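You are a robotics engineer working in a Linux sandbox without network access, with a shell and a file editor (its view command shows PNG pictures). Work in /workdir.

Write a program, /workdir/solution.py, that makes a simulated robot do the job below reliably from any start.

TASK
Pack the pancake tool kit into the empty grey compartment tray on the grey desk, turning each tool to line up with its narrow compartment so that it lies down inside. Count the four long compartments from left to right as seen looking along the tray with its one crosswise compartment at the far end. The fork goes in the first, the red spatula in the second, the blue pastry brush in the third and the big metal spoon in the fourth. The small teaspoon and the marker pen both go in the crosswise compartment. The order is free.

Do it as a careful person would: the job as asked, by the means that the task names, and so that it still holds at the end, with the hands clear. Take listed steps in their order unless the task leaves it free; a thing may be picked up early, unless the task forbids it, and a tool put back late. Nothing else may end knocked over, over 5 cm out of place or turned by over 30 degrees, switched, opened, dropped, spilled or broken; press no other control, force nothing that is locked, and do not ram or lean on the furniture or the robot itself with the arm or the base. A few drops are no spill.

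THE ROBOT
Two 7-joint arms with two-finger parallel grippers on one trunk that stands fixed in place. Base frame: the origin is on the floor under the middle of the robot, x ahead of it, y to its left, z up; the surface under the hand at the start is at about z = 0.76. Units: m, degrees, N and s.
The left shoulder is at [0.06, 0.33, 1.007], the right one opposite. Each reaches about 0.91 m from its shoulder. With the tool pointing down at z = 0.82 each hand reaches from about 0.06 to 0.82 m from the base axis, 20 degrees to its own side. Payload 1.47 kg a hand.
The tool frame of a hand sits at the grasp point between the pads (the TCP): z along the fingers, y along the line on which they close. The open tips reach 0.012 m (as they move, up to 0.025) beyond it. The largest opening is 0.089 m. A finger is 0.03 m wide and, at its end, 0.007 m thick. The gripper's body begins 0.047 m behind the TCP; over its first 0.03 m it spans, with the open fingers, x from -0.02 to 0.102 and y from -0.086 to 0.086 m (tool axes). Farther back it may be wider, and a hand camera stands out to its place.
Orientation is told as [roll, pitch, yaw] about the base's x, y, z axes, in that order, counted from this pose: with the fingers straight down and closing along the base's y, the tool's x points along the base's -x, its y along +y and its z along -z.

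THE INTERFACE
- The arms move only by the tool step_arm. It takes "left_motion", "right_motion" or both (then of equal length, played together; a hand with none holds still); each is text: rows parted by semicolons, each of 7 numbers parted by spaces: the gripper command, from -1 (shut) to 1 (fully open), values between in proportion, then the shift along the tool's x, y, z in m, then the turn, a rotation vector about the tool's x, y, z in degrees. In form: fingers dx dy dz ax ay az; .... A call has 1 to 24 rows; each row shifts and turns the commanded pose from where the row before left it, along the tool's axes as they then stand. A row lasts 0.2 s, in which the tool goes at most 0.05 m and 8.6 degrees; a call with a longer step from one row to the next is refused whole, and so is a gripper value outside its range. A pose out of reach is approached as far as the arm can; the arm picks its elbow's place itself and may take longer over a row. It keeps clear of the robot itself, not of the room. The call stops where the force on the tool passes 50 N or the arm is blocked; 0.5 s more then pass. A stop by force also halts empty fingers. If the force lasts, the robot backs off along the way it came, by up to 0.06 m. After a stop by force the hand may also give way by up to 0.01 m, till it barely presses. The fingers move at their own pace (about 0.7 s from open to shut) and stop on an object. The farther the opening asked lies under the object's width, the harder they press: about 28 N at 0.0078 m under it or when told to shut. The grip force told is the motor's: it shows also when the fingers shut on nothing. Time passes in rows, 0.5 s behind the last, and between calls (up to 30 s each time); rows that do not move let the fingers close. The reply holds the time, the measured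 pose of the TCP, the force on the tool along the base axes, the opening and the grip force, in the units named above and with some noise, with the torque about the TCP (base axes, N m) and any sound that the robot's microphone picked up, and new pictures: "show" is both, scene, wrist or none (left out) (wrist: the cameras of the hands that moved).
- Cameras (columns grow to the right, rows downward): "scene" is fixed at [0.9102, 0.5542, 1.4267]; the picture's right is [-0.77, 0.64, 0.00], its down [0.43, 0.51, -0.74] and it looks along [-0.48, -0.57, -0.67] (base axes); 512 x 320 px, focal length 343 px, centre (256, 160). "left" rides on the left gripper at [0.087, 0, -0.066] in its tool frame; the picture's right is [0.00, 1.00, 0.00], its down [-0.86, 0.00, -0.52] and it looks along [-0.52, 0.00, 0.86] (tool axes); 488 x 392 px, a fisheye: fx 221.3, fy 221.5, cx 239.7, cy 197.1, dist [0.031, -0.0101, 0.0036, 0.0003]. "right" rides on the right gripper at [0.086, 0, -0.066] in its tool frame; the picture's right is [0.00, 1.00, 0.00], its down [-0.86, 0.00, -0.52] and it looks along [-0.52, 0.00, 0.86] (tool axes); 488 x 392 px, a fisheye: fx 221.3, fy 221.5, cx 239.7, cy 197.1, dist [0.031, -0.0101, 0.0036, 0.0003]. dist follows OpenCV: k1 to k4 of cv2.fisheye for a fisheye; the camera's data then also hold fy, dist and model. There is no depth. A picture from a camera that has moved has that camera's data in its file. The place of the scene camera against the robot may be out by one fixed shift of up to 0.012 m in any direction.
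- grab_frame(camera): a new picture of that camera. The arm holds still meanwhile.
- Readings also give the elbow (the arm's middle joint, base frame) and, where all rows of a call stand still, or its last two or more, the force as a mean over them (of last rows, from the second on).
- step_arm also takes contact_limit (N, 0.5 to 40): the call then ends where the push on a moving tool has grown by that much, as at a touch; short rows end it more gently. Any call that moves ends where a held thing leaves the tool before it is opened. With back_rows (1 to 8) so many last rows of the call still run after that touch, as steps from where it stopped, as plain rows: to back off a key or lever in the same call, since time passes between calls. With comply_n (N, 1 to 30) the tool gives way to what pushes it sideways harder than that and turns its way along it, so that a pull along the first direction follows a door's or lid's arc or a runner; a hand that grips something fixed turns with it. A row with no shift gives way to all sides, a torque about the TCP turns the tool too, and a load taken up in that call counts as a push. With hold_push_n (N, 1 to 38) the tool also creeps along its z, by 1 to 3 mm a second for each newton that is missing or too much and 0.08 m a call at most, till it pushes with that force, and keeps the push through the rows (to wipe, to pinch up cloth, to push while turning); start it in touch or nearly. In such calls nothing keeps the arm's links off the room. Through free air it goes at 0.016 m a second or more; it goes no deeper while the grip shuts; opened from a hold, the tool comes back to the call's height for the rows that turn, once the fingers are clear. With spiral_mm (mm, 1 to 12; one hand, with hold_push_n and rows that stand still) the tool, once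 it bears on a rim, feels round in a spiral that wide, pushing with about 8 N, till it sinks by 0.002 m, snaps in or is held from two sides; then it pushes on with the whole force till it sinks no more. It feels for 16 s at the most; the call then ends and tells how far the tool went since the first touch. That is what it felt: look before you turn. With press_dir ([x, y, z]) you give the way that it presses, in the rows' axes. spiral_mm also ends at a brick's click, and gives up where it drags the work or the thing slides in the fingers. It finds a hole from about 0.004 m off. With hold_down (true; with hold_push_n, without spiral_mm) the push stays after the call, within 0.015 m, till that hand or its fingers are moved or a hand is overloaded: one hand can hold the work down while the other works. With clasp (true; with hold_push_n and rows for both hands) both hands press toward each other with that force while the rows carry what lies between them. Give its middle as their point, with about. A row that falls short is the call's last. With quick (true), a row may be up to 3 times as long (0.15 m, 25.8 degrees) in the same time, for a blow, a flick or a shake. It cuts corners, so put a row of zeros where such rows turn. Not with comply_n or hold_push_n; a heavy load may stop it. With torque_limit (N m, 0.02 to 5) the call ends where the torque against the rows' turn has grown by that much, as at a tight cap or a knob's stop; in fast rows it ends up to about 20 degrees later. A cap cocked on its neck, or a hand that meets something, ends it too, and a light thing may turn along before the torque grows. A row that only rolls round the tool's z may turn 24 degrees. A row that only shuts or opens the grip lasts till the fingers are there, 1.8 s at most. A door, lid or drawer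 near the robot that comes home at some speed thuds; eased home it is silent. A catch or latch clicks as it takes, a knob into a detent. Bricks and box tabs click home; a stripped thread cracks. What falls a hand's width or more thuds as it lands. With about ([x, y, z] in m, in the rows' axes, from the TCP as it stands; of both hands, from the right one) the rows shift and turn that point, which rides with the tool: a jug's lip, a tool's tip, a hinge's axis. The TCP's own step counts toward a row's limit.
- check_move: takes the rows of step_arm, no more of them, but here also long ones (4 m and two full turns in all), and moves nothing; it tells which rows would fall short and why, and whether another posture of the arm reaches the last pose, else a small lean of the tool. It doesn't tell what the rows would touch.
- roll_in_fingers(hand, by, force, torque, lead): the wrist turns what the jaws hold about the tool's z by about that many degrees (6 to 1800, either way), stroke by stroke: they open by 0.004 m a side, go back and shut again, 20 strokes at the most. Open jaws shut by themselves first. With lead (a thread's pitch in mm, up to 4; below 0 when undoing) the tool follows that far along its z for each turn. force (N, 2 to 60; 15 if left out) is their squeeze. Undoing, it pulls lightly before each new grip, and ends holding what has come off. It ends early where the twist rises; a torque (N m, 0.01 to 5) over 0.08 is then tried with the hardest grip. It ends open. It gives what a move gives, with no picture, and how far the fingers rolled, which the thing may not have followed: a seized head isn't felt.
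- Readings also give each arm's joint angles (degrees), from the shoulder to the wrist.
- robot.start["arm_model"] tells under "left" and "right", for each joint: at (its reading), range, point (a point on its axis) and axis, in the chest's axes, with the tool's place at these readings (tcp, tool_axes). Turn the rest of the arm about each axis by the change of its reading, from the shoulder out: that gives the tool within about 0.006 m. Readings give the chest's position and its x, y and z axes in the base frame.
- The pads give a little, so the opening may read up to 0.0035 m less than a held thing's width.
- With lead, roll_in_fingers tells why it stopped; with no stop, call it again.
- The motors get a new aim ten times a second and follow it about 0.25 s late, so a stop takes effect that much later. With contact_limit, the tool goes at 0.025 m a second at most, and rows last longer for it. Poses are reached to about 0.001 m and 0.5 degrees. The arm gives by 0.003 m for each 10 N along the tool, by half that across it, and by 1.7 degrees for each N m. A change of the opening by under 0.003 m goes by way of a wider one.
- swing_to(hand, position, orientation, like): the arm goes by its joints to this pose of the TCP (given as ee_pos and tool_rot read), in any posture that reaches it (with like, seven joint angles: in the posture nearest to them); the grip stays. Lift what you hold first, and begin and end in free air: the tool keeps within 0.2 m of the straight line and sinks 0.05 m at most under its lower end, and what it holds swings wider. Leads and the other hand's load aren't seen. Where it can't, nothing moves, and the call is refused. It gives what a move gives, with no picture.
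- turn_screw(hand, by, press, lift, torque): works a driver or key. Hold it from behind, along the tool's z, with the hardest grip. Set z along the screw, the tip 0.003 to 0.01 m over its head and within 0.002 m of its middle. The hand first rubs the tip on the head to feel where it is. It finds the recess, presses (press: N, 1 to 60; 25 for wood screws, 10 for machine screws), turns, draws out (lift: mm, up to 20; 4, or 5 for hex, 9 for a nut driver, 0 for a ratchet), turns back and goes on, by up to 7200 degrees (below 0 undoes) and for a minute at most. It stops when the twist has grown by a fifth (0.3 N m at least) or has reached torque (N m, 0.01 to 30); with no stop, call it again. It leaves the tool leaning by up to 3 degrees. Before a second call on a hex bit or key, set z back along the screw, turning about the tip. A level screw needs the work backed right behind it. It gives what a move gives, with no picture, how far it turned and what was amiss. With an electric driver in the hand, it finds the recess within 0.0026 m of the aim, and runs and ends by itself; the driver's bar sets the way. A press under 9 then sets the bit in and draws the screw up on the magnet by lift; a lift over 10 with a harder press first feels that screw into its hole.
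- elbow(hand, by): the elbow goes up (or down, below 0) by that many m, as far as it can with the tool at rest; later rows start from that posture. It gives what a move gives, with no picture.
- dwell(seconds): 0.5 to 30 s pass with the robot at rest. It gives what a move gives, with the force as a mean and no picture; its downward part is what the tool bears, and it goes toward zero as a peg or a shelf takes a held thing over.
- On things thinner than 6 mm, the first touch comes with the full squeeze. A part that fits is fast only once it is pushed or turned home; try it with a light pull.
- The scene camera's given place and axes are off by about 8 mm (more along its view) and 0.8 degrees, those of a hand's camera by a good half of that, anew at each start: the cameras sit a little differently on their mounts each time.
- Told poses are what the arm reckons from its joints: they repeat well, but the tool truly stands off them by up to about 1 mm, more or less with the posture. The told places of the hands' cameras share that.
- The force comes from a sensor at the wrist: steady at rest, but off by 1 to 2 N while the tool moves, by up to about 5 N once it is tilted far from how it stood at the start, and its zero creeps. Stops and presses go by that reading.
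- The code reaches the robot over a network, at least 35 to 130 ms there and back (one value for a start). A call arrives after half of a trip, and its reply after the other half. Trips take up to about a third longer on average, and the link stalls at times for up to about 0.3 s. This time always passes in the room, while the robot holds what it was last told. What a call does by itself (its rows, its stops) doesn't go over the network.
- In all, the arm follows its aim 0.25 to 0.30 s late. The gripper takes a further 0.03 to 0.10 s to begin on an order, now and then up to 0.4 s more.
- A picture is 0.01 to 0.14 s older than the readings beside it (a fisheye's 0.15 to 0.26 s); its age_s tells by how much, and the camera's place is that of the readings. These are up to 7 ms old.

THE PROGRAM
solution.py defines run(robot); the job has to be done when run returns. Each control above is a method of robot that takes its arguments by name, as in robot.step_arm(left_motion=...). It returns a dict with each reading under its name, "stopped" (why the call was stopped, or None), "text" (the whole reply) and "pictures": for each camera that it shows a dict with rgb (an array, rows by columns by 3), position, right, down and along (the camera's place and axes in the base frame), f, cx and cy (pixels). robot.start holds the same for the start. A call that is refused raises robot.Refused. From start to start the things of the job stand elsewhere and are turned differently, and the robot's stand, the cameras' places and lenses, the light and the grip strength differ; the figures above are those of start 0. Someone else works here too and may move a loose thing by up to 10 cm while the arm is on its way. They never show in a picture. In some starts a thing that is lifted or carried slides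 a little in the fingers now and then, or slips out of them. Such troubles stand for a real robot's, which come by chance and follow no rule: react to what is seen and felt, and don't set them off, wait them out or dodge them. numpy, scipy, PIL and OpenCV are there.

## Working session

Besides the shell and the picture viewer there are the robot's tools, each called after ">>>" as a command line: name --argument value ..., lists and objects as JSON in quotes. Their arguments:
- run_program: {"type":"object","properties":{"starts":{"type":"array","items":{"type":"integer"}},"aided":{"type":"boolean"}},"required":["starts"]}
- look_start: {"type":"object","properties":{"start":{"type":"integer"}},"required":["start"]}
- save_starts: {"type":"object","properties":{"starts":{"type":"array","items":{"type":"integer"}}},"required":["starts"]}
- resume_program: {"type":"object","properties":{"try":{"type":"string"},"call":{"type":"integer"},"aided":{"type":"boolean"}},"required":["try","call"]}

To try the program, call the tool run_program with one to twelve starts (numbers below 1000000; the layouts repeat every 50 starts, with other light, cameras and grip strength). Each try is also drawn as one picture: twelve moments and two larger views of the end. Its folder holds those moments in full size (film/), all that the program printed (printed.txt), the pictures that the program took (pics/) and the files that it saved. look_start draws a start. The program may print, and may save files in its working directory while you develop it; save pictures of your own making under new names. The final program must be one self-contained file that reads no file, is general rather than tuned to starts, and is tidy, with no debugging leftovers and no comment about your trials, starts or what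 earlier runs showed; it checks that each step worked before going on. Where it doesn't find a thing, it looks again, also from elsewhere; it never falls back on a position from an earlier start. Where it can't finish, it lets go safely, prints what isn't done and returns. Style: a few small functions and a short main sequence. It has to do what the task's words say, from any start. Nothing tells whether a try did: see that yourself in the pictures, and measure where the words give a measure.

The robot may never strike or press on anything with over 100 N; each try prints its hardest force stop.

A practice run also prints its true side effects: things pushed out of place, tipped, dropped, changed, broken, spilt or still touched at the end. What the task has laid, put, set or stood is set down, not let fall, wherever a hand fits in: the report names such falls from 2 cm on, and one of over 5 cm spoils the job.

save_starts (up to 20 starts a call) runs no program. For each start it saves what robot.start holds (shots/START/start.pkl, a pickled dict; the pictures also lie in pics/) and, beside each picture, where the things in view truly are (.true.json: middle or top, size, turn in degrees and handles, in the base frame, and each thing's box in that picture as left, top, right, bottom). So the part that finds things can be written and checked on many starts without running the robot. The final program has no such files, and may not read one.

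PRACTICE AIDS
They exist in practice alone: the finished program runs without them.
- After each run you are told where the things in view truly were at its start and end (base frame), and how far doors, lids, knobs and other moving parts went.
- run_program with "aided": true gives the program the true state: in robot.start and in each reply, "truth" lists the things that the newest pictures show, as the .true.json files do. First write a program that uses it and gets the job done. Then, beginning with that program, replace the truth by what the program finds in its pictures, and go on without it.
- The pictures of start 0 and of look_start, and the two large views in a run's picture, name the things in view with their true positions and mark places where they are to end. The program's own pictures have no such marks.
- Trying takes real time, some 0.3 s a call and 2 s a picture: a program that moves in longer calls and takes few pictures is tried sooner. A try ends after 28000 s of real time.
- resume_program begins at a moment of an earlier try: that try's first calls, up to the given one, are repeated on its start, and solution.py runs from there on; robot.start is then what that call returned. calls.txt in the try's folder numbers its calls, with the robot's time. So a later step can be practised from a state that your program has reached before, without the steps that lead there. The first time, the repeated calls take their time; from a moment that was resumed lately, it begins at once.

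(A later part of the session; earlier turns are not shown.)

>>> run_program --starts '[152,185,188,159,170,155,194,181,158,174,187,169]'

```text
start 152: the program ran to its end; ended at 854 s after 221 calls; force stops 0; side effects: none; picture: runs/021_start152/film.png
truly, at the start (base frame, m): fork middle [0.29, -0.276, 0.771], turned -65.0 degrees; cutlery top [0.428, -0.083, 0.764], turned 0.0 degrees; silicone spatula middle [0.472, 0.243, 0.766], turned -157.0 degrees; cutlery top [0.496, -0.083, 0.764], turned 0.0 degrees; pastry brush middle [0.281, 0.167, 0.766], turned -87.0 degrees; cutlery top [0.564, -0.083, 0.764], turned 0.0 degrees; spoon middle [0.819, -0.332, 0.769], turned 107.0 degrees; cutlery top [0.632, -0.083, 0.764], turned 0.0 degrees; teaspoon middle [0.449, -0.33, 0.767], turned 154.0 degrees; cutlery top [0.53, 0.088, 0.764], turned 0.0 degrees; marker pen middle [0.817, 0.076, 0.769], turned -162.0 degrees; cutlery tray middle [0.53, -0.05, 0.785], turned 0.0 degrees
truly, at the end (base frame, m): fork middle [0.429, -0.084, 0.775], turned 90.0 degrees; cutlery top [0.428, -0.083, 0.764], turned 0.0 degrees; silicone spatula middle [0.497, -0.083, 0.77], turned 90.0 degrees; cutlery top [0.496, -0.083, 0.764], turned 0.0 degrees; pastry brush middle [0.565, -0.085, 0.77], turned -90.0 degrees; cutlery top [0.564, -0.083, 0.764], turned 0.0 degrees; spoon middle [0.632, -0.086, 0.773], turned 92.0 degrees; cutlery top [0.632, -0.083, 0.764], turned 0.0 degrees; teaspoon middle [0.477, 0.085, 0.771], turned 173.0 degrees; cutlery top [0.53, 0.088, 0.764], turned 0.0 degrees; marker pen middle [0.585, 0.089, 0.773], turned 175.0 degrees; water bottle middle [0.698, 0.565, 0.92], turned 20.0 degrees
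teaspoon: the fingers did not close on its handle
teaspoon: stopped in row 8 (right hand): the held thing left the tool; the commanded pose is now the measured one

start 185: the program ran to its end; ended at 815 s after 211 calls; force stops 0; side effects: none; picture: runs/021_start185/film.png
truly, at the start (base frame, m): fork middle [0.45, -0.21, 0.771], turned 0.0 degrees; cutlery top [0.539, 0.092, 0.764], turned -95.0 degrees; silicone spatula middle [0.5, 0.3, 0.766], turned 0.0 degrees; cutlery top [0.532, 0.024, 0.764], turned -95.0 degrees; pastry brush middle [0.478, 0.22, 0.766], turned -171.0 degrees; cutlery top [0.526, -0.044, 0.764], turned -95.0 degrees; spoon middle [0.832, -0.232, 0.769], turned 169.0 degrees; cutlery top [0.52, -0.111, 0.764], turned -95.0 degrees; teaspoon middle [0.518, -0.29, 0.767], turned 19.0 degrees; cutlery top [0.699, -0.026, 0.764], turned -95.0 degrees; marker pen middle [0.852, 0.149, 0.769], turned 79.0 degrees; cutlery tray middle [0.562, -0.013, 0.785], turned -95.0 degrees
truly, at the end (base frame, m): fork middle [0.539, 0.092, 0.775], turned -6.0 degrees; cutlery top [0.538, 0.092, 0.764], turned -95.0 degrees; silicone spatula middle [0.532, 0.025, 0.77], turned -5.0 degrees; cutlery top [0.532, 0.024, 0.764], turned -95.0 degrees; pastry brush middle [0.523, -0.043, 0.77], turned 174.0 degrees; cutlery top [0.526, -0.044, 0.764], turned -95.0 degrees; spoon middle [0.524, -0.112, 0.773], turned 174.0 degrees; cutlery top [0.519, -0.111, 0.764], turned -95.0 degrees; teaspoon middle [0.697, 0.03, 0.771], turned 80.0 degrees; cutlery top [0.699, -0.026, 0.764], turned -95.0 degrees; marker pen middle [0.697, -0.077, 0.774], turned -100.0 degrees; bottle cap middle [0.748, 0.615, 1.075], turned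 20.0 degrees; water bottle middle [0.748, 0.615, 0.92], turned 20.0 degrees

start 188: the program ran to its end; ended at 775 s after 201 calls; force stops 0; side effects: none; picture: runs/021_start188/film.png
truly, at the start (base frame, m): fork middle [0.363, -0.091, 0.771], turned 67.0 degrees; cutlery top [0.478, -0.083, 0.764], turned 0.0 degrees; silicone spatula middle [0.5, 0.25, 0.766], turned 0.0 degrees; cutlery top [0.546, -0.083, 0.764], turned 0.0 degrees; pastry brush middle [0.403, 0.181, 0.766], turned -5.0 degrees; cutlery top [0.614, -0.083, 0.764], turned 0.0 degrees; spoon middle [0.754, -0.326, 0.769], turned 174.0 degrees; cutlery top [0.682, -0.083, 0.764], turned 0.0 degrees; teaspoon middle [0.491, -0.327, 0.767], turned 66.0 degrees; cutlery top [0.58, 0.088, 0.764], turned 0.0 degrees; marker pen middle [0.781, 0.061, 0.769], turned -105.0 degrees; cutlery tray middle [0.58, -0.05, 0.785], turned 0.0 degrees
truly, at the end (base frame, m): fork middle [0.479, -0.085, 0.775], turned 90.0 degrees; cutlery top [0.478, -0.083, 0.764], turned 0.0 degrees; silicone spatula middle [0.546, -0.083, 0.77], turned -90.0 degrees; cutlery top [0.546, -0.083, 0.764], turned 0.0 degrees; pastry brush middle [0.614, -0.082, 0.77], turned -89.0 degrees; cutlery top [0.614, -0.083, 0.764], turned 0.0 degrees; spoon middle [0.682, -0.079, 0.773], turned -90.0 degrees; cutlery top [0.682, -0.083, 0.764], turned 0.0 degrees; teaspoon middle [0.635, 0.096, 0.771], turned -5.0 degrees; cutlery top [0.58, 0.088, 0.764], turned 0.0 degrees; marker pen middle [0.527, 0.086, 0.773], turned -5.0 degrees

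start 159: the program ran to its end; ended at 840 s after 214 calls; force stops 0; side effects: none; picture: runs/021_start159/film.png
truly, at the start (base frame, m): fork middle [0.36, -0.126, 0.771], turned -109.0 degrees; cutlery top [0.478, -0.083, 0.764], turned 0.0 degrees; silicone spatula middle [0.556, 0.251, 0.766], turned -166.0 degrees; cutlery top [0.546, -0.083, 0.764], turned 0.0 degrees; pastry brush middle [0.45, 0.16, 0.766], turned 0.0 degrees; cutlery top [0.614, -0.083, 0.764], turned 0.0 degrees; spoon middle [0.894, -0.319, 0.769], turned -108.0 degrees; cutlery top [0.682, -0.083, 0.764], turned 0.0 degrees; teaspoon middle [0.585, -0.351, 0.767], turned 175.0 degrees; cutlery top [0.58, 0.088, 0.764], turned 0.0 degrees; marker pen middle [0.779, 0.095, 0.769], turned -110.0 degrees; cutlery tray middle [0.58, -0.05, 0.785], turned 0.0 degrees
truly, at the end (base frame, m): fork middle [0.479, -0.082, 0.775], turned -90.0 degrees; cutlery top [0.478, -0.083, 0.764], turned 0.0 degrees; silicone spatula middle [0.547, -0.081, 0.77], turned 90.0 degrees; cutlery top [0.546, -0.083, 0.764], turned 0.0 degrees; pastry brush middle [0.615, -0.083, 0.77], turned -90.0 degrees; cutlery top [0.614, -0.083, 0.764], turned 0.0 degrees; spoon middle [0.683, -0.081, 0.773], turned -90.0 degrees; cutlery top [0.682, -0.083, 0.764], turned 0.0 degrees; teaspoon middle [0.529, 0.083, 0.771], turned 175.0 degrees; cutlery top [0.58, 0.088, 0.764], turned 0.0 degrees; marker pen middle [0.631, 0.091, 0.773], turned -5.0 degrees; bottle cap middle [0.748, 0.565, 1.075], turned 20.0 degrees; water bottle middle [0.748, 0.565, 0.92], turned 20.0 degrees
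big spoon: the fingers met something on the way down
red spatula: the fingers met something on the way down

start 170: the program ran to its end; ended at 1069 s after 282 calls; force stops 0; side effects: none; picture: runs/021_start170/film.png
truly, at the start (base frame, m): fork middle [0.4, -0.16, 0.771], turned 0.0 degrees; cutlery top [0.428, 0.017, 0.764], turned 0.0 degrees; silicone spatula middle [0.483, 0.317, 0.766], turned -14.0 degrees; cutlery top [0.496, 0.017, 0.764], turned 0.0 degrees; pastry brush middle [0.311, 0.127, 0.766], turned -72.0 degrees; cutlery top [0.564, 0.017, 0.764], turned 0.0 degrees; spoon middle [0.837, -0.096, 0.769], turned -68.0 degrees; cutlery top [0.632, 0.017, 0.764], turned 0.0 degrees; teaspoon middle [0.438, -0.243, 0.767], turned -35.0 degrees; cutlery top [0.53, 0.188, 0.764], turned 0.0 degrees; marker pen middle [0.826, 0.218, 0.769], turned -104.0 degrees; cutlery tray middle [0.53, 0.05, 0.785], turned 0.0 degrees
truly, at the end (base frame, m): fork middle [0.428, 0.016, 0.775], turned 90.0 degrees; cutlery top [0.428, 0.017, 0.764], turned 0.0 degrees; silicone spatula middle [0.497, 0.017, 0.77], turned -90.0 degrees; cutlery top [0.496, 0.017, 0.764], turned 0.0 degrees; pastry brush middle [0.564, 0.012, 0.77], turned -90.0 degrees; cutlery top [0.564, 0.017, 0.764], turned 0.0 degrees; spoon middle [0.632, 0.018, 0.773], turned 92.0 degrees; cutlery top [0.632, 0.017, 0.764], turned 0.0 degrees; teaspoon middle [0.584, 0.195, 0.771], turned 13.0 degrees; cutlery top [0.53, 0.188, 0.764], turned 0.0 degrees; marker pen middle [0.477, 0.189, 0.775], turned -5.0 degrees; water bottle middle [0.698, 0.665, 0.92], turned 20.0 degrees
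teaspoon: stopped in row 10 (left hand): the held thing left the tool; the commanded pose is now the measured one
big spoon: stopped in row 13 (right hand): the held thing left the tool; the commanded pose is now the measured one
big spoon: the fingers did not close on its handle
big spoon: the fingers did not close on its handle
big spoon: stopped in row 20 (right hand): the held thing left the tool; the commanded pose is now the measured one

start 155: the program ran to its end; ended at 819 s after 207 calls; force stops 0; side effects: none; picture: runs/021_start155/film.png
truly, at the start (base frame, m): fork middle [0.45, -0.26, 0.771], turned 0.0 degrees; cutlery top [0.478, -0.083, 0.764], turned 0.0 degrees; silicone spatula middle [0.5, 0.25, 0.766], turned 0.0 degrees; cutlery top [0.546, -0.083, 0.764], turned 0.0 degrees; pastry brush middle [0.45, 0.16, 0.766], turned 0.0 degrees; cutlery top [0.614, -0.083, 0.764], turned 0.0 degrees; spoon middle [0.865, -0.256, 0.769], turned 173.0 degrees; cutlery top [0.682, -0.083, 0.764], turned 0.0 degrees; teaspoon middle [0.416, -0.351, 0.767], turned 46.0 degrees; cutlery top [0.58, 0.088, 0.764], turned 0.0 degrees; marker pen middle [0.8, 0.102, 0.769], turned -111.0 degrees; cutlery tray middle [0.58, -0.05, 0.785], turned 0.0 degrees
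truly, at the end (base frame, m): fork middle [0.478, -0.082, 0.775], turned 90.0 degrees; cutlery top [0.478, -0.083, 0.764], turned 0.0 degrees; silicone spatula middle [0.546, -0.082, 0.77], turned -90.0 degrees; cutlery top [0.546, -0.083, 0.764], turned 0.0 degrees; pastry brush middle [0.614, -0.082, 0.77], turned -90.0 degrees; cutlery top [0.614, -0.083, 0.764], turned 0.0 degrees; spoon middle [0.682, -0.079, 0.773], turned -90.0 degrees; cutlery top [0.682, -0.083, 0.764], turned 0.0 degrees; teaspoon middle [0.596, 0.096, 0.771], turned -6.0 degrees; cutlery top [0.58, 0.088, 0.764], turned 0.0 degrees; marker pen middle [0.528, 0.086, 0.773], turned -5.0 degrees
teaspoon: it slipped out of the fingers
big spoon: stopped in row 7 (right hand): the held thing left the tool; the commanded pose is now the measured one

start 194: the program ran to its end; ended at 747 s after 196 calls; force stops 0; side effects: none; picture: runs/021_start194/film.png
truly, at the start (base frame, m): fork middle [0.594, -0.282, 0.771], turned -135.0 degrees; cutlery top [0.428, -0.033, 0.764], turned 0.0 degrees; silicone spatula middle [0.45, 0.3, 0.766], turned 0.0 degrees; cutlery top [0.496, -0.033, 0.764], turned 0.0 degrees; pastry brush middle [0.4, 0.21, 0.766], turned 0.0 degrees; cutlery top [0.564, -0.033, 0.764], turned 0.0 degrees; spoon middle [0.834, -0.11, 0.769], turned -45.0 degrees; teaspoon middle [0.328, -0.311, 0.767], turned 11.0 degrees; cutlery top [0.53, 0.138, 0.764], turned 0.0 degrees; marker pen middle [0.78, 0.122, 0.769], turned -107.0 degrees; cutlery tray middle [0.53, 0.0, 0.785], turned 0.0 degrees
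truly, at the end (base frame, m): fork middle [0.429, -0.033, 0.775], turned -90.0 degrees; cutlery top [0.428, -0.033, 0.764], turned 0.0 degrees; silicone spatula middle [0.498, -0.034, 0.77], turned -90.0 degrees; cutlery top [0.496, -0.033, 0.764], turned 0.0 degrees; pastry brush middle [0.565, -0.033, 0.77], turned -90.0 degrees; cutlery top [0.564, -0.033, 0.764], turned 0.0 degrees; spoon middle [0.632, -0.036, 0.773], turned 78.0 degrees; cutlery top [0.632, -0.033, 0.764], turned 0.0 degrees; teaspoon middle [0.583, 0.145, 0.771], turned -6.0 degrees; cutlery top [0.53, 0.138, 0.764], turned 0.0 degrees; marker pen middle [0.48, 0.137, 0.773], turned -5.0 degrees; water bottle middle [0.698, 0.615, 0.92], turned 20.0 degrees
teaspoon: the fingers did not close on its handle

start 181: the program ran to its end; ended at 736 s after 179 calls; force stops 0; side effects: none; picture: runs/021_start181/film.png
truly, at the start (base frame, m): fork middle [0.4, -0.26, 0.771], turned 0.0 degrees; cutlery top [0.428, -0.083, 0.764], turned 0.0 degrees; silicone spatula middle [0.45, 0.25, 0.766], turned 0.0 degrees; cutlery top [0.496, -0.083, 0.764], turned 0.0 degrees; pastry brush middle [0.275, 0.054, 0.766], turned -99.0 degrees; cutlery top [0.564, -0.083, 0.764], turned 0.0 degrees; spoon middle [0.848, -0.27, 0.769], turned -64.0 degrees; cutlery top [0.632, -0.083, 0.764], turned 0.0 degrees; teaspoon middle [0.44, -0.355, 0.767], turned -178.0 degrees; cutlery top [0.53, 0.088, 0.764], turned 0.0 degrees; marker pen middle [0.807, 0.106, 0.769], turned -114.0 degrees; cutlery tray middle [0.53, -0.05, 0.785], turned 0.0 degrees; monitor middle [0.887, 0.374, 0.985], turned -29.0 degrees; water bottle middle [0.698, 0.565, 0.92], turned 20.0 degrees
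truly, at the end (base frame, m): fork middle [0.428, -0.086, 0.775], turned 90.0 degrees; cutlery top [0.428, -0.084, 0.764], turned 0.0 degrees; silicone spatula middle [0.497, -0.083, 0.77], turned -90.0 degrees; cutlery top [0.496, -0.084, 0.764], turned 0.0 degrees; pastry brush middle [0.563, -0.084, 0.77], turned -90.0 degrees; cutlery top [0.564, -0.084, 0.764], turned 0.0 degrees; spoon middle [0.633, -0.086, 0.773], turned 85.0 degrees; cutlery top [0.632, -0.084, 0.764], turned 0.0 degrees; teaspoon middle [0.478, 0.08, 0.771], turned 173.0 degrees; cutlery top [0.53, 0.087, 0.764], turned 0.0 degrees; marker pen middle [0.581, 0.089, 0.773], turned -5.0 degrees; water bottle middle [0.698, 0.565, 0.92], turned 20.0 degrees

start 158: the program ran to its end; ended at 888 s after 226 calls; force stops 0; side effects: none; picture: runs/021_start158/film.png
truly, at the start (base frame, m): fork middle [0.361, -0.194, 0.771], turned -3.0 degrees; cutlery top [0.428, 0.017, 0.764], turned 0.0 degrees; silicone spatula middle [0.45, 0.35, 0.766], turned 0.0 degrees; cutlery top [0.496, 0.017, 0.764], turned 0.0 degrees; pastry brush middle [0.436, 0.284, 0.766], turned 179.0 degrees; cutlery top [0.564, 0.017, 0.764], turned 0.0 degrees; spoon middle [0.583, -0.239, 0.769], turned -146.0 degrees; cutlery top [0.632, 0.017, 0.764], turned 0.0 degrees; teaspoon middle [0.4, -0.24, 0.767], turned 0.0 degrees; cutlery top [0.53, 0.188, 0.764], turned 0.0 degrees; marker pen middle [0.628, 0.333, 0.769], turned -79.0 degrees; cutlery tray middle [0.53, 0.05, 0.785], turned 0.0 degrees
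truly, at the end (base frame, m): fork middle [0.428, 0.015, 0.775], turned 90.0 degrees; cutlery top [0.428, 0.017, 0.764], turned 0.0 degrees; silicone spatula middle [0.495, 0.017, 0.77], turned -90.0 degrees; cutlery top [0.496, 0.017, 0.764], turned 0.0 degrees; pastry brush middle [0.563, 0.019, 0.77], turned 90.0 degrees; cutlery top [0.564, 0.017, 0.764], turned 0.0 degrees; spoon middle [0.632, 0.02, 0.773], turned -90.0 degrees; cutlery top [0.632, 0.017, 0.764], turned 0.0 degrees; teaspoon middle [0.582, 0.193, 0.771], turned -5.0 degrees; cutlery top [0.53, 0.188, 0.764], turned 0.0 degrees; marker pen middle [0.479, 0.188, 0.773], turned 175.0 degrees
teaspoon: the fingers did not close on its handle

start 174: the program ran to its end; ended at 729 s after 183 calls; force stops 0; side effects: none; picture: runs/021_start174/film.png
truly, at the start (base frame, m): fork middle [0.569, -0.344, 0.771], turned -158.0 degrees; cutlery top [0.412, 0.031, 0.764], turned -92.0 degrees; silicone spatula middle [0.45, 0.25, 0.766], turned 0.0 degrees; cutlery top [0.41, -0.037, 0.764], turned -92.0 degrees; pastry brush middle [0.4, 0.16, 0.766], turned 0.0 degrees; cutlery top [0.407, -0.105, 0.764], turned -92.0 degrees; spoon middle [0.839, -0.347, 0.769], turned 141.0 degrees; cutlery top [0.404, -0.172, 0.764], turned -92.0 degrees; teaspoon middle [0.335, -0.353, 0.767], turned -4.0 degrees; cutlery top [0.579, -0.078, 0.764], turned -92.0 degrees; marker pen middle [0.765, 0.091, 0.769], turned -133.0 degrees; cutlery tray middle [0.441, -0.072, 0.785], turned -92.0 degrees
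truly, at the end (base frame, m): fork middle [0.419, 0.032, 0.775], turned 177.0 degrees; cutlery top [0.412, 0.031, 0.764], turned -92.0 degrees; silicone spatula middle [0.41, -0.036, 0.77], turned -3.0 degrees; cutlery top [0.41, -0.037, 0.764], turned -92.0 degrees; pastry brush middle [0.407, -0.104, 0.77], turned -1.0 degrees; cutlery top [0.407, -0.105, 0.764], turned -92.0 degrees; spoon middle [0.407, -0.172, 0.773], turned 177.0 degrees; cutlery top [0.404, -0.172, 0.764], turned -92.0 degrees; teaspoon middle [0.575, -0.025, 0.771], turned 82.0 degrees; cutlery top [0.579, -0.078, 0.764], turned -92.0 degrees; marker pen middle [0.581, -0.133, 0.773], turned 82.0 degrees; bottle cap middle [0.698, 0.565, 1.075], turned 20.0 degrees; water bottle middle [0.698, 0.565, 0.92], turned 20.0 degrees

start 187: the program ran to its end; ended at 838 s after 206 calls; force stops 0; side effects: none; picture: runs/021_start187/film.png
truly, at the start (base frame, m): fork middle [0.292, -0.28, 0.771], turned -86.0 degrees; cutlery top [0.539, 0.09, 0.764], turned -86.0 degrees; silicone spatula middle [0.45, 0.3, 0.766], turned 0.0 degrees; cutlery top [0.543, 0.022, 0.764], turned -86.0 degrees; pastry brush middle [0.336, 0.227, 0.766], turned 7.0 degrees; cutlery top [0.547, -0.046, 0.764], turned -86.0 degrees; spoon middle [0.657, -0.235, 0.769], turned -170.0 degrees; cutlery top [0.551, -0.114, 0.764], turned -86.0 degrees; teaspoon middle [0.326, -0.092, 0.767], turned -62.0 degrees; cutlery top [0.716, -0.002, 0.764], turned -86.0 degrees; marker pen middle [0.714, 0.183, 0.769], turned 0.0 degrees; cutlery tray middle [0.578, -0.01, 0.785], turned -86.0 degrees
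truly, at the end (base frame, m): fork middle [0.537, 0.089, 0.775], turned 3.0 degrees; cutlery top [0.539, 0.09, 0.764], turned -87.0 degrees; silicone spatula middle [0.544, 0.022, 0.77], turned 3.0 degrees; cutlery top [0.543, 0.022, 0.764], turned -87.0 degrees; pastry brush middle [0.552, -0.047, 0.77], turned 4.0 degrees; cutlery top [0.547, -0.046, 0.764], turned -87.0 degrees; spoon middle [0.554, -0.115, 0.773], turned -176.0 degrees; cutlery top [0.551, -0.114, 0.764], turned -87.0 degrees; teaspoon middle [0.708, 0.046, 0.771], turned 88.0 degrees; cutlery top [0.716, -0.002, 0.764], turned -87.0 degrees; marker pen middle [0.719, -0.053, 0.773], turned -92.0 degrees
big spoon: the fingers did not close on its handle
big spoon: the fingers met something on the way down

start 169: the program ran to its end; ended at 762 s after 185 calls; force stops 0; side effects: none; picture: runs/021_start169/film.png
truly, at the start (base frame, m): fork middle [0.317, -0.037, 0.771], turned -99.0 degrees; cutlery top [0.535, 0.092, 0.764], turned -88.0 degrees; silicone spatula middle [0.463, 0.285, 0.766], turned 8.0 degrees; cutlery top [0.538, 0.024, 0.764], turned -88.0 degrees; pastry brush middle [0.4, 0.21, 0.766], turned 0.0 degrees; cutlery top [0.54, -0.044, 0.764], turned -88.0 degrees; spoon middle [0.706, -0.265, 0.769], turned -130.0 degrees; cutlery top [0.543, -0.112, 0.764], turned -88.0 degrees; teaspoon middle [0.469, -0.279, 0.767], turned -3.0 degrees; cutlery top [0.71, -0.003, 0.764], turned -88.0 degrees; marker pen middle [0.683, 0.17, 0.769], turned -3.0 degrees; cutlery tray middle [0.572, -0.009, 0.785], turned -88.0 degrees
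truly, at the end (base frame, m): fork middle [0.532, 0.091, 0.775], turned 3.0 degrees; cutlery top [0.535, 0.091, 0.764], turned -88.0 degrees; silicone spatula middle [0.537, 0.024, 0.77], turned 3.0 degrees; cutlery top [0.538, 0.024, 0.764], turned -88.0 degrees; pastry brush middle [0.54, -0.045, 0.77], turned 2.0 degrees; cutlery top [0.541, -0.044, 0.764], turned -88.0 degrees; spoon middle [0.546, -0.111, 0.773], turned -178.0 degrees; cutlery top [0.543, -0.112, 0.764], turned -88.0 degrees; teaspoon middle [0.719, -0.055, 0.771], turned -93.0 degrees; cutlery top [0.71, -0.003, 0.764], turned -88.0 degrees; marker pen middle [0.703, 0.048, 0.773], turned -92.0 degrees; water bottle middle [0.698, 0.615, 0.92], turned 20.0 degrees
```

```bash
cd /workdir && cmp solution.py runs/021_start169/solution.py && echo same && ls runs | tail -15 && ls runs/021_start170 && for d in runs/021_start*; do echo "== $d"; cat $d/printed.txt; done
```

```text
same
018_start99
019_start99
020_start99
021_start152
021_start155
021_start158
021_start159
021_start169
021_start170
021_start174
021_start181
021_start185
021_start187
021_start188
021_start194
calls.txt
film
film.png
pics
printed.txt
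solution.py
== runs/021_start152
teaspoon: the fingers did not close on its handle
teaspoon: stopped in row 8 (right hand): the held thing left the tool; the commanded pose is now the measured one
== runs/021_start155
teaspoon: it slipped out of the fingers
big spoon: stopped in row 7 (right hand): the held thing left the tool; the commanded pose is now the measured one
== runs/021_start158
teaspoon: the fingers did not close on its handle
== runs/021_start159
big spoon: the fingers met something on the way down
red spatula: the fingers met something on the way down
== runs/021_start169
== runs/021_start170
teaspoon: stopped in row 10 (left hand): the held thing left the tool; the commanded pose is now the measured one
big spoon: stopped in row 13 (right hand): the held thing left the tool; the commanded pose is now the measured one
big spoon: the fingers did not close on its handle
big spoon: the fingers did not close on its handle
big spoon: stopped in row 20 (right hand): the held thing left the tool; the commanded pose is now the measured one
== runs/021_start174
== runs/021_start181
== runs/021_start185
== runs/021_start187
big spoon: the fingers did not close on its handle
big spoon: the fingers met something on the way down
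== runs/021_start188
== runs/021_start194
teaspoon: the fingers did not close on its handle
```

```bash
cd /workdir && sed -n 1,400p solution.py
```

```text
"""Pack the six pancake tools into their compartments of the cutlery tray.

The hand cameras find the tray and the tools. Each tool is then looked at from
close by, gripped by its handle, lined up with its compartment, lowered till it
touches the floor and looked at again. The job is done once a whole round finds
every tool lying in its compartment.

Poses are 4x4 matrices in the base frame. A tool's frame lies on the surface
under its middle, with x running from the handle to the head. The tray's frame
lies on the desk, with y pointing at the crosswise compartment.
"""
import itertools
from collections import defaultdict, namedtuple
from contextlib import suppress
from functools import partial

import cv2
import numpy as np
from scipy import ndimage, optimize, spatial
from scipy.spatial.transform import Rotation

MM = 0.001
DESK = 0.76                                  # height of the desk top
FLOOR, DIVIDER, RIM = 0.004, 0.047, 0.05     # heights of the tray above the desk
OPEN = 0.089                                 # widest opening of the fingers
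TIP = 0.025                                  # finger tips beyond the TCP
RELEASE = 0.008                              # how far the fingers part to let go
CAMERA = np.array([0.087, 0, -0.066])        # a hand's camera in its tool frame
TRAVEL = 0.1                                 # height of the finger tips on the way
DROOP = 25                                   # degrees that a carried tool may tip in the fingers
CELL = 0.003                                 # grid pitch of the searches
DOWN = np.diag([-1.0, 1.0, -1.0, 1.0])       # a hand that points straight down
RANDOM = np.random.default_rng(0)


# ------------------------------------------------------------------ geometry

def frame(xyz=(0, 0, 0), yaw=0.0, roll=0.0, pitch=0.0, axes="ZXY"):
    """A pose at xyz, turned about its own z, x and y axes in that order ("zxy": about fixed ones)."""
    pose = np.eye(4)
    pose[:3, :3] = Rotation.from_euler(axes, [yaw, roll, pitch], degrees=True).as_matrix()
    pose[:3, 3] = xyz
    return pose


def nudged(pose, change):
    """The pose shifted along its own x, y and z in mm and turned by yaw, roll and pitch."""
    return pose @ frame(np.multiply(change[:3], MM), *change[3:])


def raised(pose, by):
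    return frame((0, 0, by)) @ pose


def apply(pose, points):
    return np.asarray(points) @ pose[:3, :3].T + pose[:3, 3]


def within(pose, points):
    """Base-frame points in the pose's own frame."""
    return (np.asarray(points) - pose[:3, 3]) @ pose[:3, :3]


def apart(pose, other):
    """How far two poses differ: their distance, plus their turn as seen 0.1 m out."""
    return np.linalg.norm((pose - other) * (0.07, 0.07, 0.07, 1))


def bearing(vector):
    return np.degrees(np.arctan2(vector[1], vector[0]))


def ramp(value, zero, one):
    return np.clip((value - zero) / (one - zero), 0, 1)


# ---------------------------------------------------------------- the things

Part = namedtuple("Part", "colour inside around against", defaults=[1])
Slot = namedtuple("Slot", "x y yaw")         # middle of a compartment in the tray
Walls = namedtuple("Walls", "points across half")


class Tool:
    """A tool's shape, colours, places to grip it and compartment; lengths are given in mm.

    outline: rows of (x, half width, height); colours: (colour, from x, to x) of
    the handle and of the head; grips: x of the grips, best first; berths: rows of
    (shift along, shift across, turn) from the compartment's middle, best first;
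    least: the likeness from which on a picture is taken to show the tool.
    """

    def __init__(self, name, outline, colours, grips, slot, berths, least):
        self.name, self.slot, self.berths, self.least = name, slot, berths, least
        self.outline, self.grips = np.multiply(outline, MM), np.multiply(grips, MM)
        self.end, neck = self.outline[-1, 0], colours[1][1] * MM
        self.metal = colours[0][0] == "metal"
        self.parts = [self.part(*row) for row in colours]
        self.handle, self.head = self.sides(-self.end, neck), self.sides(neck, self.end)
        self.edge = np.vstack(self.sides(-self.end, self.end)) + (0, 0, 5 * MM)

    def half(self, x):
        return np.interp(x, self.outline[:, 0], self.outline[:, 1])

    def height(self, x):
        return np.interp(x, self.outline[:, 0], self.outline[:, 2])

    def gap(self, points):
        """How far points in the tool's frame lie outside its outline, seen from above."""
        x, y = points.T[:2]
        return np.hypot(np.maximum(abs(y) - self.half(x), 0), np.maximum(abs(x) - self.end, 0))

    def sides(self, first, last, margin=0.0):
        """Points along both sides of a stretch of the tool, closer together where it tapers."""
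        x = np.linspace(first, last, 500)
        length = np.cumsum(np.hypot(np.gradient(x), 3 * np.gradient(self.half(x))))
        x = np.interp(np.linspace(0, length[-1], 48), length, x)
        return np.array([np.c_[x, side * (self.half(x) + margin), self.height(x)] for side in (-1, 1)])

    def part(self, colour, first, last):
        """Points over a stretch of the tool and over a band around it, where its colour counts against it."""
        x = np.arange(first, last, 0.11) * MM
        points = np.c_[x, (np.arange(len(x)) * 0.618034 % 1 - 0.5) * 0.075, self.height(x)]
        gap = self.gap(points)
        near, far = (1 * MM, 9 * MM) if self.metal else (0, 6 * MM)
        against = 0.4 if colour == "black" else 1        # a shadow looks black too
        return Part(colour, points[gap <= near], points[(gap > near) & (gap < far)], against)


SLOTS = [Slot(x, -0.033, 90) for x in (-0.102, -0.034, 0.034, 0.102)] + [Slot(0, 0.138, 0)]
FIRST, SECOND, THIRD, FOURTH, CROSSWISE = SLOTS
ROOMY = [(0, 0, 0), (18, 0, 0), (-18, 0, 0)]
TOOLS = [
    Tool("fork",
         [(-97.5, 2, 2), (-92, 5.8, 2), (13, 2.7, 11), (26, 8, 8), (42, 12.4, 4), (60, 12, 4),
          (80, 11.7, 11), (97.5, 11, 21)],
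         [("metal", -107, 18), ("shine", 18, 107)], (-10, -25, -40), FIRST, ROOMY, 0.2),
    Tool("teaspoon",
         [(-70, 2, 2), (-65, 4.8, 2), (-20, 3.6, 7), (24, 2.3, 12), (30, 9.5, 11), (38, 13.3, 10),
          (47, 14.4, 10), (58, 12.5, 10), (66, 8, 10), (70, 2.5, 10)],
         [("metal", -79, 23), ("shine", 23, 79)], (0, -12, -25), CROSSWISE,
         [(-52, -6, -5), (52, 6, -5)], 0.2),
    Tool("big spoon",
         [(-94.5, 2, 2), (-88, 6.4, 2), (-26, 4.4, 8), (32, 2.6, 16), (35, 9, 15), (40, 13.8, 14),
          (50, 18, 13), (63, 19.5, 13), (78, 17, 13), (89, 11, 13), (94.5, 5, 13)],
         [("metal", -104, 30), ("shine", 30, 104)], (5, -10, -25, -40), FOURTH, ROOMY, 0.2),
    Tool("red spatula",
         [(-133, 3, 8), (-130, 7.5, 8), (-124, 9, 8), (26, 7.3, 8), (27, 12, 10), (55, 25.5, 9),
          (126, 27, 7.5), (131, 20, 7.5), (133, 6, 7.5)],
         [("wood", -142, 26), ("red", 26, 142)], (0, -15, -30), SECOND, [(0, 0, 0)], 0.25),
    Tool("pastry brush",
         [(-103, 3, 7), (-100, 6.5, 7), (-94, 8.3, 7), (-40, 7.4, 7), (0, 8.3, 7), (43, 12.3, 7),
          (45, 17.5, 7), (103, 17.5, 7)],
         [("wood", -112, 44), ("blue", 44, 112)], (-12, -27, -42, -60), THIRD, ROOMY, 0.2),
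    Tool("marker pen",
         [(-67.5, 7.5, 9), (-60, 8.5, 9), (19, 8.5, 9), (20, 9, 9), (63, 8.5, 9), (67.5, 6, 9)],
         [("white", -61, 19), ("black", 19, 76)], (0, 15, -15, 30, -30), CROSSWISE,
         [(52, 2, -5), (-52, -2, -5)], 0.41),
]


def tray_walls():
    """Points along the tops of the tray's walls, with the way across each and its half width."""
    lines = [((x, -0.168), (x, 0.103), DIVIDER, 1 * MM) for x in (-0.068, 0, 0.068)]
    lines += [((-0.134, 0.105), (0.134, 0.105), DIVIDER, 1 * MM)]
    lines += [((x, -0.172), (x, 0.172), RIM, 4 * MM) for x in (-0.1414, 0.1414)]
    lines += [((-0.137, y), (0.137, y), RIM, 4 * MM) for y in (-0.1767, 0.1767)]
    rows = np.array([(x, y, height, a[0] == b[0], a[1] == b[1], 0, half)
                     for a, b, height, half in lines for x, y in np.linspace(a, b, 50)])
    return Walls(rows[:, :3], rows[:, 3:6], rows[:, 6:])


WALLS = tray_walls()
WALL_EDGES = np.vstack([WALLS.points + side * WALLS.half * WALLS.across for side in (-1, 1)])
WALL_FACES = np.vstack([WALL_EDGES, np.clip(WALL_EDGES, (-0.136, -0.171, 0), (0.136, 0.171, 0.012))])
WALL, OUTSIDE = -1, 0
ZONES = np.pad(np.pad([[1, WALL, 2, WALL, 3, WALL, 4], [WALL] * 7, [5] * 7], 1, constant_values=WALL), 1)


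def zone(points):
    """Over what points in the tray's frame lie: a compartment's number, WALL or OUTSIDE."""
    columns = (-0.147, -0.135, -0.071, -0.065, -0.003, 0.003, 0.065, 0.071, 0.135, 0.147)
    rows = (-0.182, -0.170, 0.102, 0.108, 0.170, 0.182)
    return ZONES[np.searchsorted(rows, points[..., 1]), np.searchsorted(columns, points[..., 0])]


def compartment(slot, tray):
    return tray @ frame((slot.x, slot.y, FLOOR), slot.yaw)


def is_packed(tool, pose, tray):
    """Whether both ends of the tool lie down in its own compartment."""
    ends = within(compartment(tool.slot, tray), apply(pose, [(-tool.end, 0, 0), (tool.end, 0, 0)]))
    return bool((abs(ends) < (0.145, 0.034, 0.024)).all())


# ------------------------------------------------------------------ pictures

MIDDLE = np.s_[20:260, 100:390]              # the part of a picture clear of its rim and the hand


def blur(image, sigma):
    return cv2.GaussianBlur(np.float32(image), (0, 0), sigma)


def typical(image):
    return np.median(image[MIDDLE], axis=(0, 1))


def lookup(image, pixels):
    """The image's values at an array of (column, row); zero outside it."""
    places = np.float32(pixels).reshape(len(pixels), -1, 2)
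    return cv2.remap(image, places, None, cv2.INTER_LINEAR).reshape(pixels.shape[:-1] + image.shape[2:])


def texture_maps(rgb, pixels_per_m):
    """Edges, as vectors up to 1 long at twice their normal's angle, and the spots where they criss-cross."""
    level = np.log(blur(rgb, 0.7) + 0.4 * typical(rgb))
    down, right = np.gradient(level - blur(level, 3), axis=(0, 1))
    edges = np.dstack([(right ** 2 - down ** 2).mean(2), 2 * (right * down).mean(2)])
    strength = np.linalg.norm(edges, axis=2)
    spot = 2 * MM * pixels_per_m
    jumble = np.sqrt(np.maximum(blur(strength, spot) - 1.05 * np.linalg.norm(blur(edges, spot), axis=2), 0))
    grain = typical(jumble)
    edges /= (0.5 * strength + blur(strength, 1.5) + 4 * typical(strength))[..., None]
    return np.float32(edges), ramp(jumble, 0.003 + 1.6 * grain, 0.02 + 3 * grain)


def colour_maps(rgb, pixels_per_m):
    """How much each pixel looks like each colour, from 0 to 1, plus its log brightness and its edge."""
    grey = cv2.cvtColor(rgb, cv2.COLOR_RGB2GRAY)
    level = np.log(blur(grey, 0.6) + 8)
    fine, broad = (level - np.log(cv2.medianBlur(grey, int(span * pixels_per_m) | 1) + np.float32(8))
                   for span in (0.014, 0.07))
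    overall = level - typical(level)
    channels = np.log(blur(rgb, 0.7) + 8)
    tint = channels[..., ::2] - channels[..., 1:2]
    cast = np.median(tint[MIDDLE][abs(tint[MIDDLE]).max(2) < 0.35], axis=0)
    red, blue = np.moveaxis(tint - cast, 2, 0)
    neutral = 1 - cv2.dilate(ramp(np.hypot(red, blue), 0.2, 0.35), np.ones((7, 7)))
    grain = typical(abs(fine))
    metal = ramp(np.maximum(fine, -0.6 * fine), 0.015 + 2.5 * grain, 0.08 + 4 * grain)
    edges, sparkle = texture_maps(rgb, pixels_per_m)
    near_sparkle = ramp(blur(sparkle * neutral, 8 * MM * pixels_per_m), 0.02, 0.15)
    return {"red": ramp(red + 0.3 * blue, 0.3, 0.5),
            "wood": ramp(-blue, 0.1, 0.3) * ramp(red, 0, 0.1) * ramp(red, 0.65, 0.5),
            "blue": ramp(blue - red, 0.25, 0.5),
            "white": ramp((broad + overall) / 2, 0.15, 0.5) * neutral,
            "black": ramp(-np.minimum(broad, overall), 0.25, 0.6) * neutral,
            "metal": metal * neutral,
            "shine": (sparkle + metal * near_sparkle) / 2 * neutral,
            "line": ramp(fine, 0.015 + 2 * grain, 0.06 + 4 * grain) * neutral,
            "level": level, "edge": edges}


class View:
    """A picture from a hand's camera, whose place is corrected by the arm's mount error."""

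    def __init__(self, picture, arm):
        self.picture, self.arm, self.position = picture, arm, np.array(picture["position"])
        self.axes = np.array([picture["right"], picture["down"], picture["along"]])
        rgb = np.ascontiguousarray(picture["rgb"], np.uint8)
        self.maps = colour_maps(rgb, picture["f"] / max(self.position[2] - DESK, 0.1))
        rows, columns = np.indices(rgb.shape[:2])
        radius = np.hypot(columns - picture["cx"], rows - picture["cy"])
        self.clear = np.float32((radius < 238) & (rows < 300))   # inside the lens, above the gripper
        for side in (-1, 1):
            finger = [(x, side * (arm.read("width") / 2 + out), z) for x in (-0.02, 0.024)
                      for out, z in ((-0.008, 0.032), (0.018, 0.032), (-0.008, -0.05), (0.07, -0.04))]
            self.blot(self.clear, apply(arm.pose, finger))
        for points in arm.load:
            self.blot(self.clear, apply(arm.pose, points))

    def pixels(self, points):
        """Where base-frame points show in the fisheye picture."""
        mount, lens = self.arm.mount, self.picture
        rays = ((points - self.position) @ self.axes.T - mount[:3]) @ cv2.Rodrigues(mount[3:])[0]
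        aside = np.hypot(rays[..., 0], rays[..., 1]) + 1e-9
        angle = np.arctan2(aside, rays[..., 2])
        scale = angle * np.polyval([*lens["dist"][::-1], 1], angle ** 2) / aside
        return rays[..., :2] * scale[..., None] * (lens["f"], lens["fy"]) + (lens["cx"], lens["cy"])

    def blot(self, image, points):
        """Clear the part of a map that the points' hull covers."""
        cv2.fillConvexPoly(image, cv2.convexHull(np.int32(np.round(self.pixels(points)))), 0)

    def sees(self, points, tray=None):
        """How well points show: worse at a slant, not at all behind the hand or in line with a wall."""
        rays = self.position - points
        steepness = rays[..., 2] / np.linalg.norm(rays, axis=-1)
        weight = lookup(self.clear, self.pixels(points)) * ramp(steepness, 0.5, 0.85)
        if tray is None:
            return weight
        points, rays = within(tray, points), rays @ tray[:3, :3]
        crossed = zone(points + rays * (DIVIDER + MM - points[..., 2:]) / rays[..., 2:])
        return weight * (crossed != WALL) * ((crossed == zone(points)) | (points[..., 2] > DIVIDER))


def plan_view(views, colours, height, tray=None):
    """The views merged into top-down colour maps of the level plane at that height."""
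    cameras = np.array([view.position for view in views])
    span = np.minimum(1.2 * (cameras[:, 2:] - DESK), 0.3)
    low, high = (cameras[:, :2] - span).min(0), (cameras[:, :2] + span).max(0)
    x, y = np.mgrid[low[0]:high[0]:CELL / 2, low[1]:high[1]:CELL / 2]
    grid = np.dstack([x, y, np.full(x.shape, height)])
    maps, total = dict.fromkeys(colours, 0), 0.1
    for view in views:
        pixels, weight = view.pixels(grid), view.sees(grid, tray)
        total = total + weight
        maps = {colour: maps[colour] + weight * lookup(view.maps[colour], pixels) for colour in maps}
    return grid[::2, ::2], {colour: cv2.pyrDown(np.float32(maps[colour] / total)) for colour in maps}


def scan(parts, grid, maps, step):
    """Slide and turn a template over a plan view; gives the poses where it matches, best first."""
    reach = int(max(np.hypot(*part.around.T[:2]).max() for part in parts) / CELL) + 2
    best, best_yaw = np.zeros((2, *grid.shape[:2]))
    for yaw in range(0, 360, step):
        score = 1
        for part in parts:
            kernel = np.zeros((2 * reach + 1, 2 * reach + 1), np.float32)
            for points, sign in ((part.inside, 1), (part.around, -part.against)):
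                cells = np.round(apply(frame(yaw=yaw), points).T[:2] / CELL).astype(int) + reach
                np.add.at(kernel, tuple(cells), sign / len(points))
            match = cv2.filter2D(maps[part.colour], -1, kernel, borderType=cv2.BORDER_CONSTANT)
            score = score * np.sqrt(np.maximum(match, 0))
        best_yaw[score > best] = yaw
        best = np.maximum(best, score)
    peaks = (best == ndimage.maximum_filter(best, 11)) & (best > max(0.2 * best.max(), 0.02))
    return [frame(grid[peaks][k], best_yaw[peaks][k]) for k in np.argsort(-best[peaks])[:6]]


# ---------------------------------------------------------- finding the tray

def wall_marks(view, tray, reach):
    """Find the bright wall tops within reach of where they are expected.

    Gives for each wall point whether it is in view, whether it was found, its
    pixel, and the direction across the wall in the picture.
    """
    along = WALLS.across[:, [1, 0, 2]]
    offsets = np.arange(-reach - 8 * MM, reach + 8 * MM, 0.25 * MM)
    cuts = WALLS.points[:, None] + offsets[:, None] * WALLS.across[:, None]
    profile = np.mean([lookup(view.maps["level"], view.pixels(apply(tray, cuts + shift * along[:, None])))
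                       for shift in np.linspace(-3, 3, 5) * MM], axis=0)
    soft = [ndimage.gaussian_filter1d(profile, sigma) for sigma in (4, 8, 14)]
    ridge = np.where(WALLS.half > 2 * MM, soft[1] - soft[2], soft[0] - soft[1]) * (abs(offsets) < reach)
    offset = offsets[ridge.argmax(1)]
    marks = WALLS.points + offset[:, None] * WALLS.across
    pixels = view.pixels(apply(tray, marks))
    normals = (view.pixels(apply(tray, marks + MM * along)) - pixels)[:, ::-1] * (1, -1)
    visible = view.sees(apply(tray, marks)) > 0.1
    visible &= WALLS.across @ (visible @ WALLS.across) >= 25
    found = visible & (ridge.max(1) > 0.008) & (abs(offset) < reach - 0.5 * MM)
    return visible, found, pixels, normals / np.linalg.norm(normals, axis=1)[:, None]


def fit_tray(views, tray, reaches, calibrate):
    """Refine the tray's pose, and if asked the camera's mount; None if walls in view are missing."""
    arm, mount = views[0].arm, views[0].arm.mount

    def errors(change):
        arm.mount = change[3:] if calibrate else mount
        walls = apply(tray @ frame((*change[:2], 0), np.degrees(change[2])), WALLS.points)
        misses = [((view.pixels(walls) - pixels) * normals).sum(1)[found]
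                  for view, (_, found, pixels, normals) in zip(views, marks)]
        return np.concatenate([*misses, 1500 * change[:2], 200 * change[2:3], 30 * change[3:]])

    for reach in reaches:
        marks = [wall_marks(view, tray, reach * MM) for view in views]
        guess = np.r_[0, 0, 0, arm.mount] if calibrate else np.zeros(3)
        change = optimize.least_squares(errors, guess, loss="soft_l1", f_scale=0.3).x
        tray = tray @ frame((*change[:2], 0), np.degrees(change[2]))
    visible, found = (np.sum([mark[k] for mark in marks], axis=0) @ WALLS.across for k in (0, 1))
    fits = (found >= 0.55 * visible - 15).all()
    arm.mount = change[3:] if fits and calibrate else mount
    return tray if fits else None


def tray_stays(views, tray):
    """Whether what the views show of the tray, if anything, is where this pose has it."""
    seen = fit_tray(views, tray, (4, 2), calibrate=False)
    return seen is not None and apart(seen, tray) < 4 * MM


def crosswise_wall(views, tray):
    """How much speaks for the wall of the crosswise compartment being where this pose has it."""
    marks = [wall_marks(view, tray, 2 * MM) for view in views]
    return sum((2 * found - visible)[WALLS.points[:, 1] == 0.105].sum() for visible, found, _, _ in marks)


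def find_tray(views):
    """The tray's pose, or None; its walls, seen from several sides, also calibrate the camera's mount."""
    parts = []
    for way in (0, 1):
        points, across = (rows[WALLS.across[:, way] > 0] for rows in WALLS[:2])
        parts.append(Part("line", np.vstack([points + k * MM * across for k in range(-4, 5)]),
                          np.vstack([points + k * MM * across for k in (-22, -18, -14, 14, 18, 22)])))
    for guess in scan(parts, *plan_view(views, ["line"], DESK + DIVIDER), 3)[:3]:
        tray = fit_tray(views, raised(guess, -DIVIDER), (14, 7, 3, 2), calibrate=True)
```

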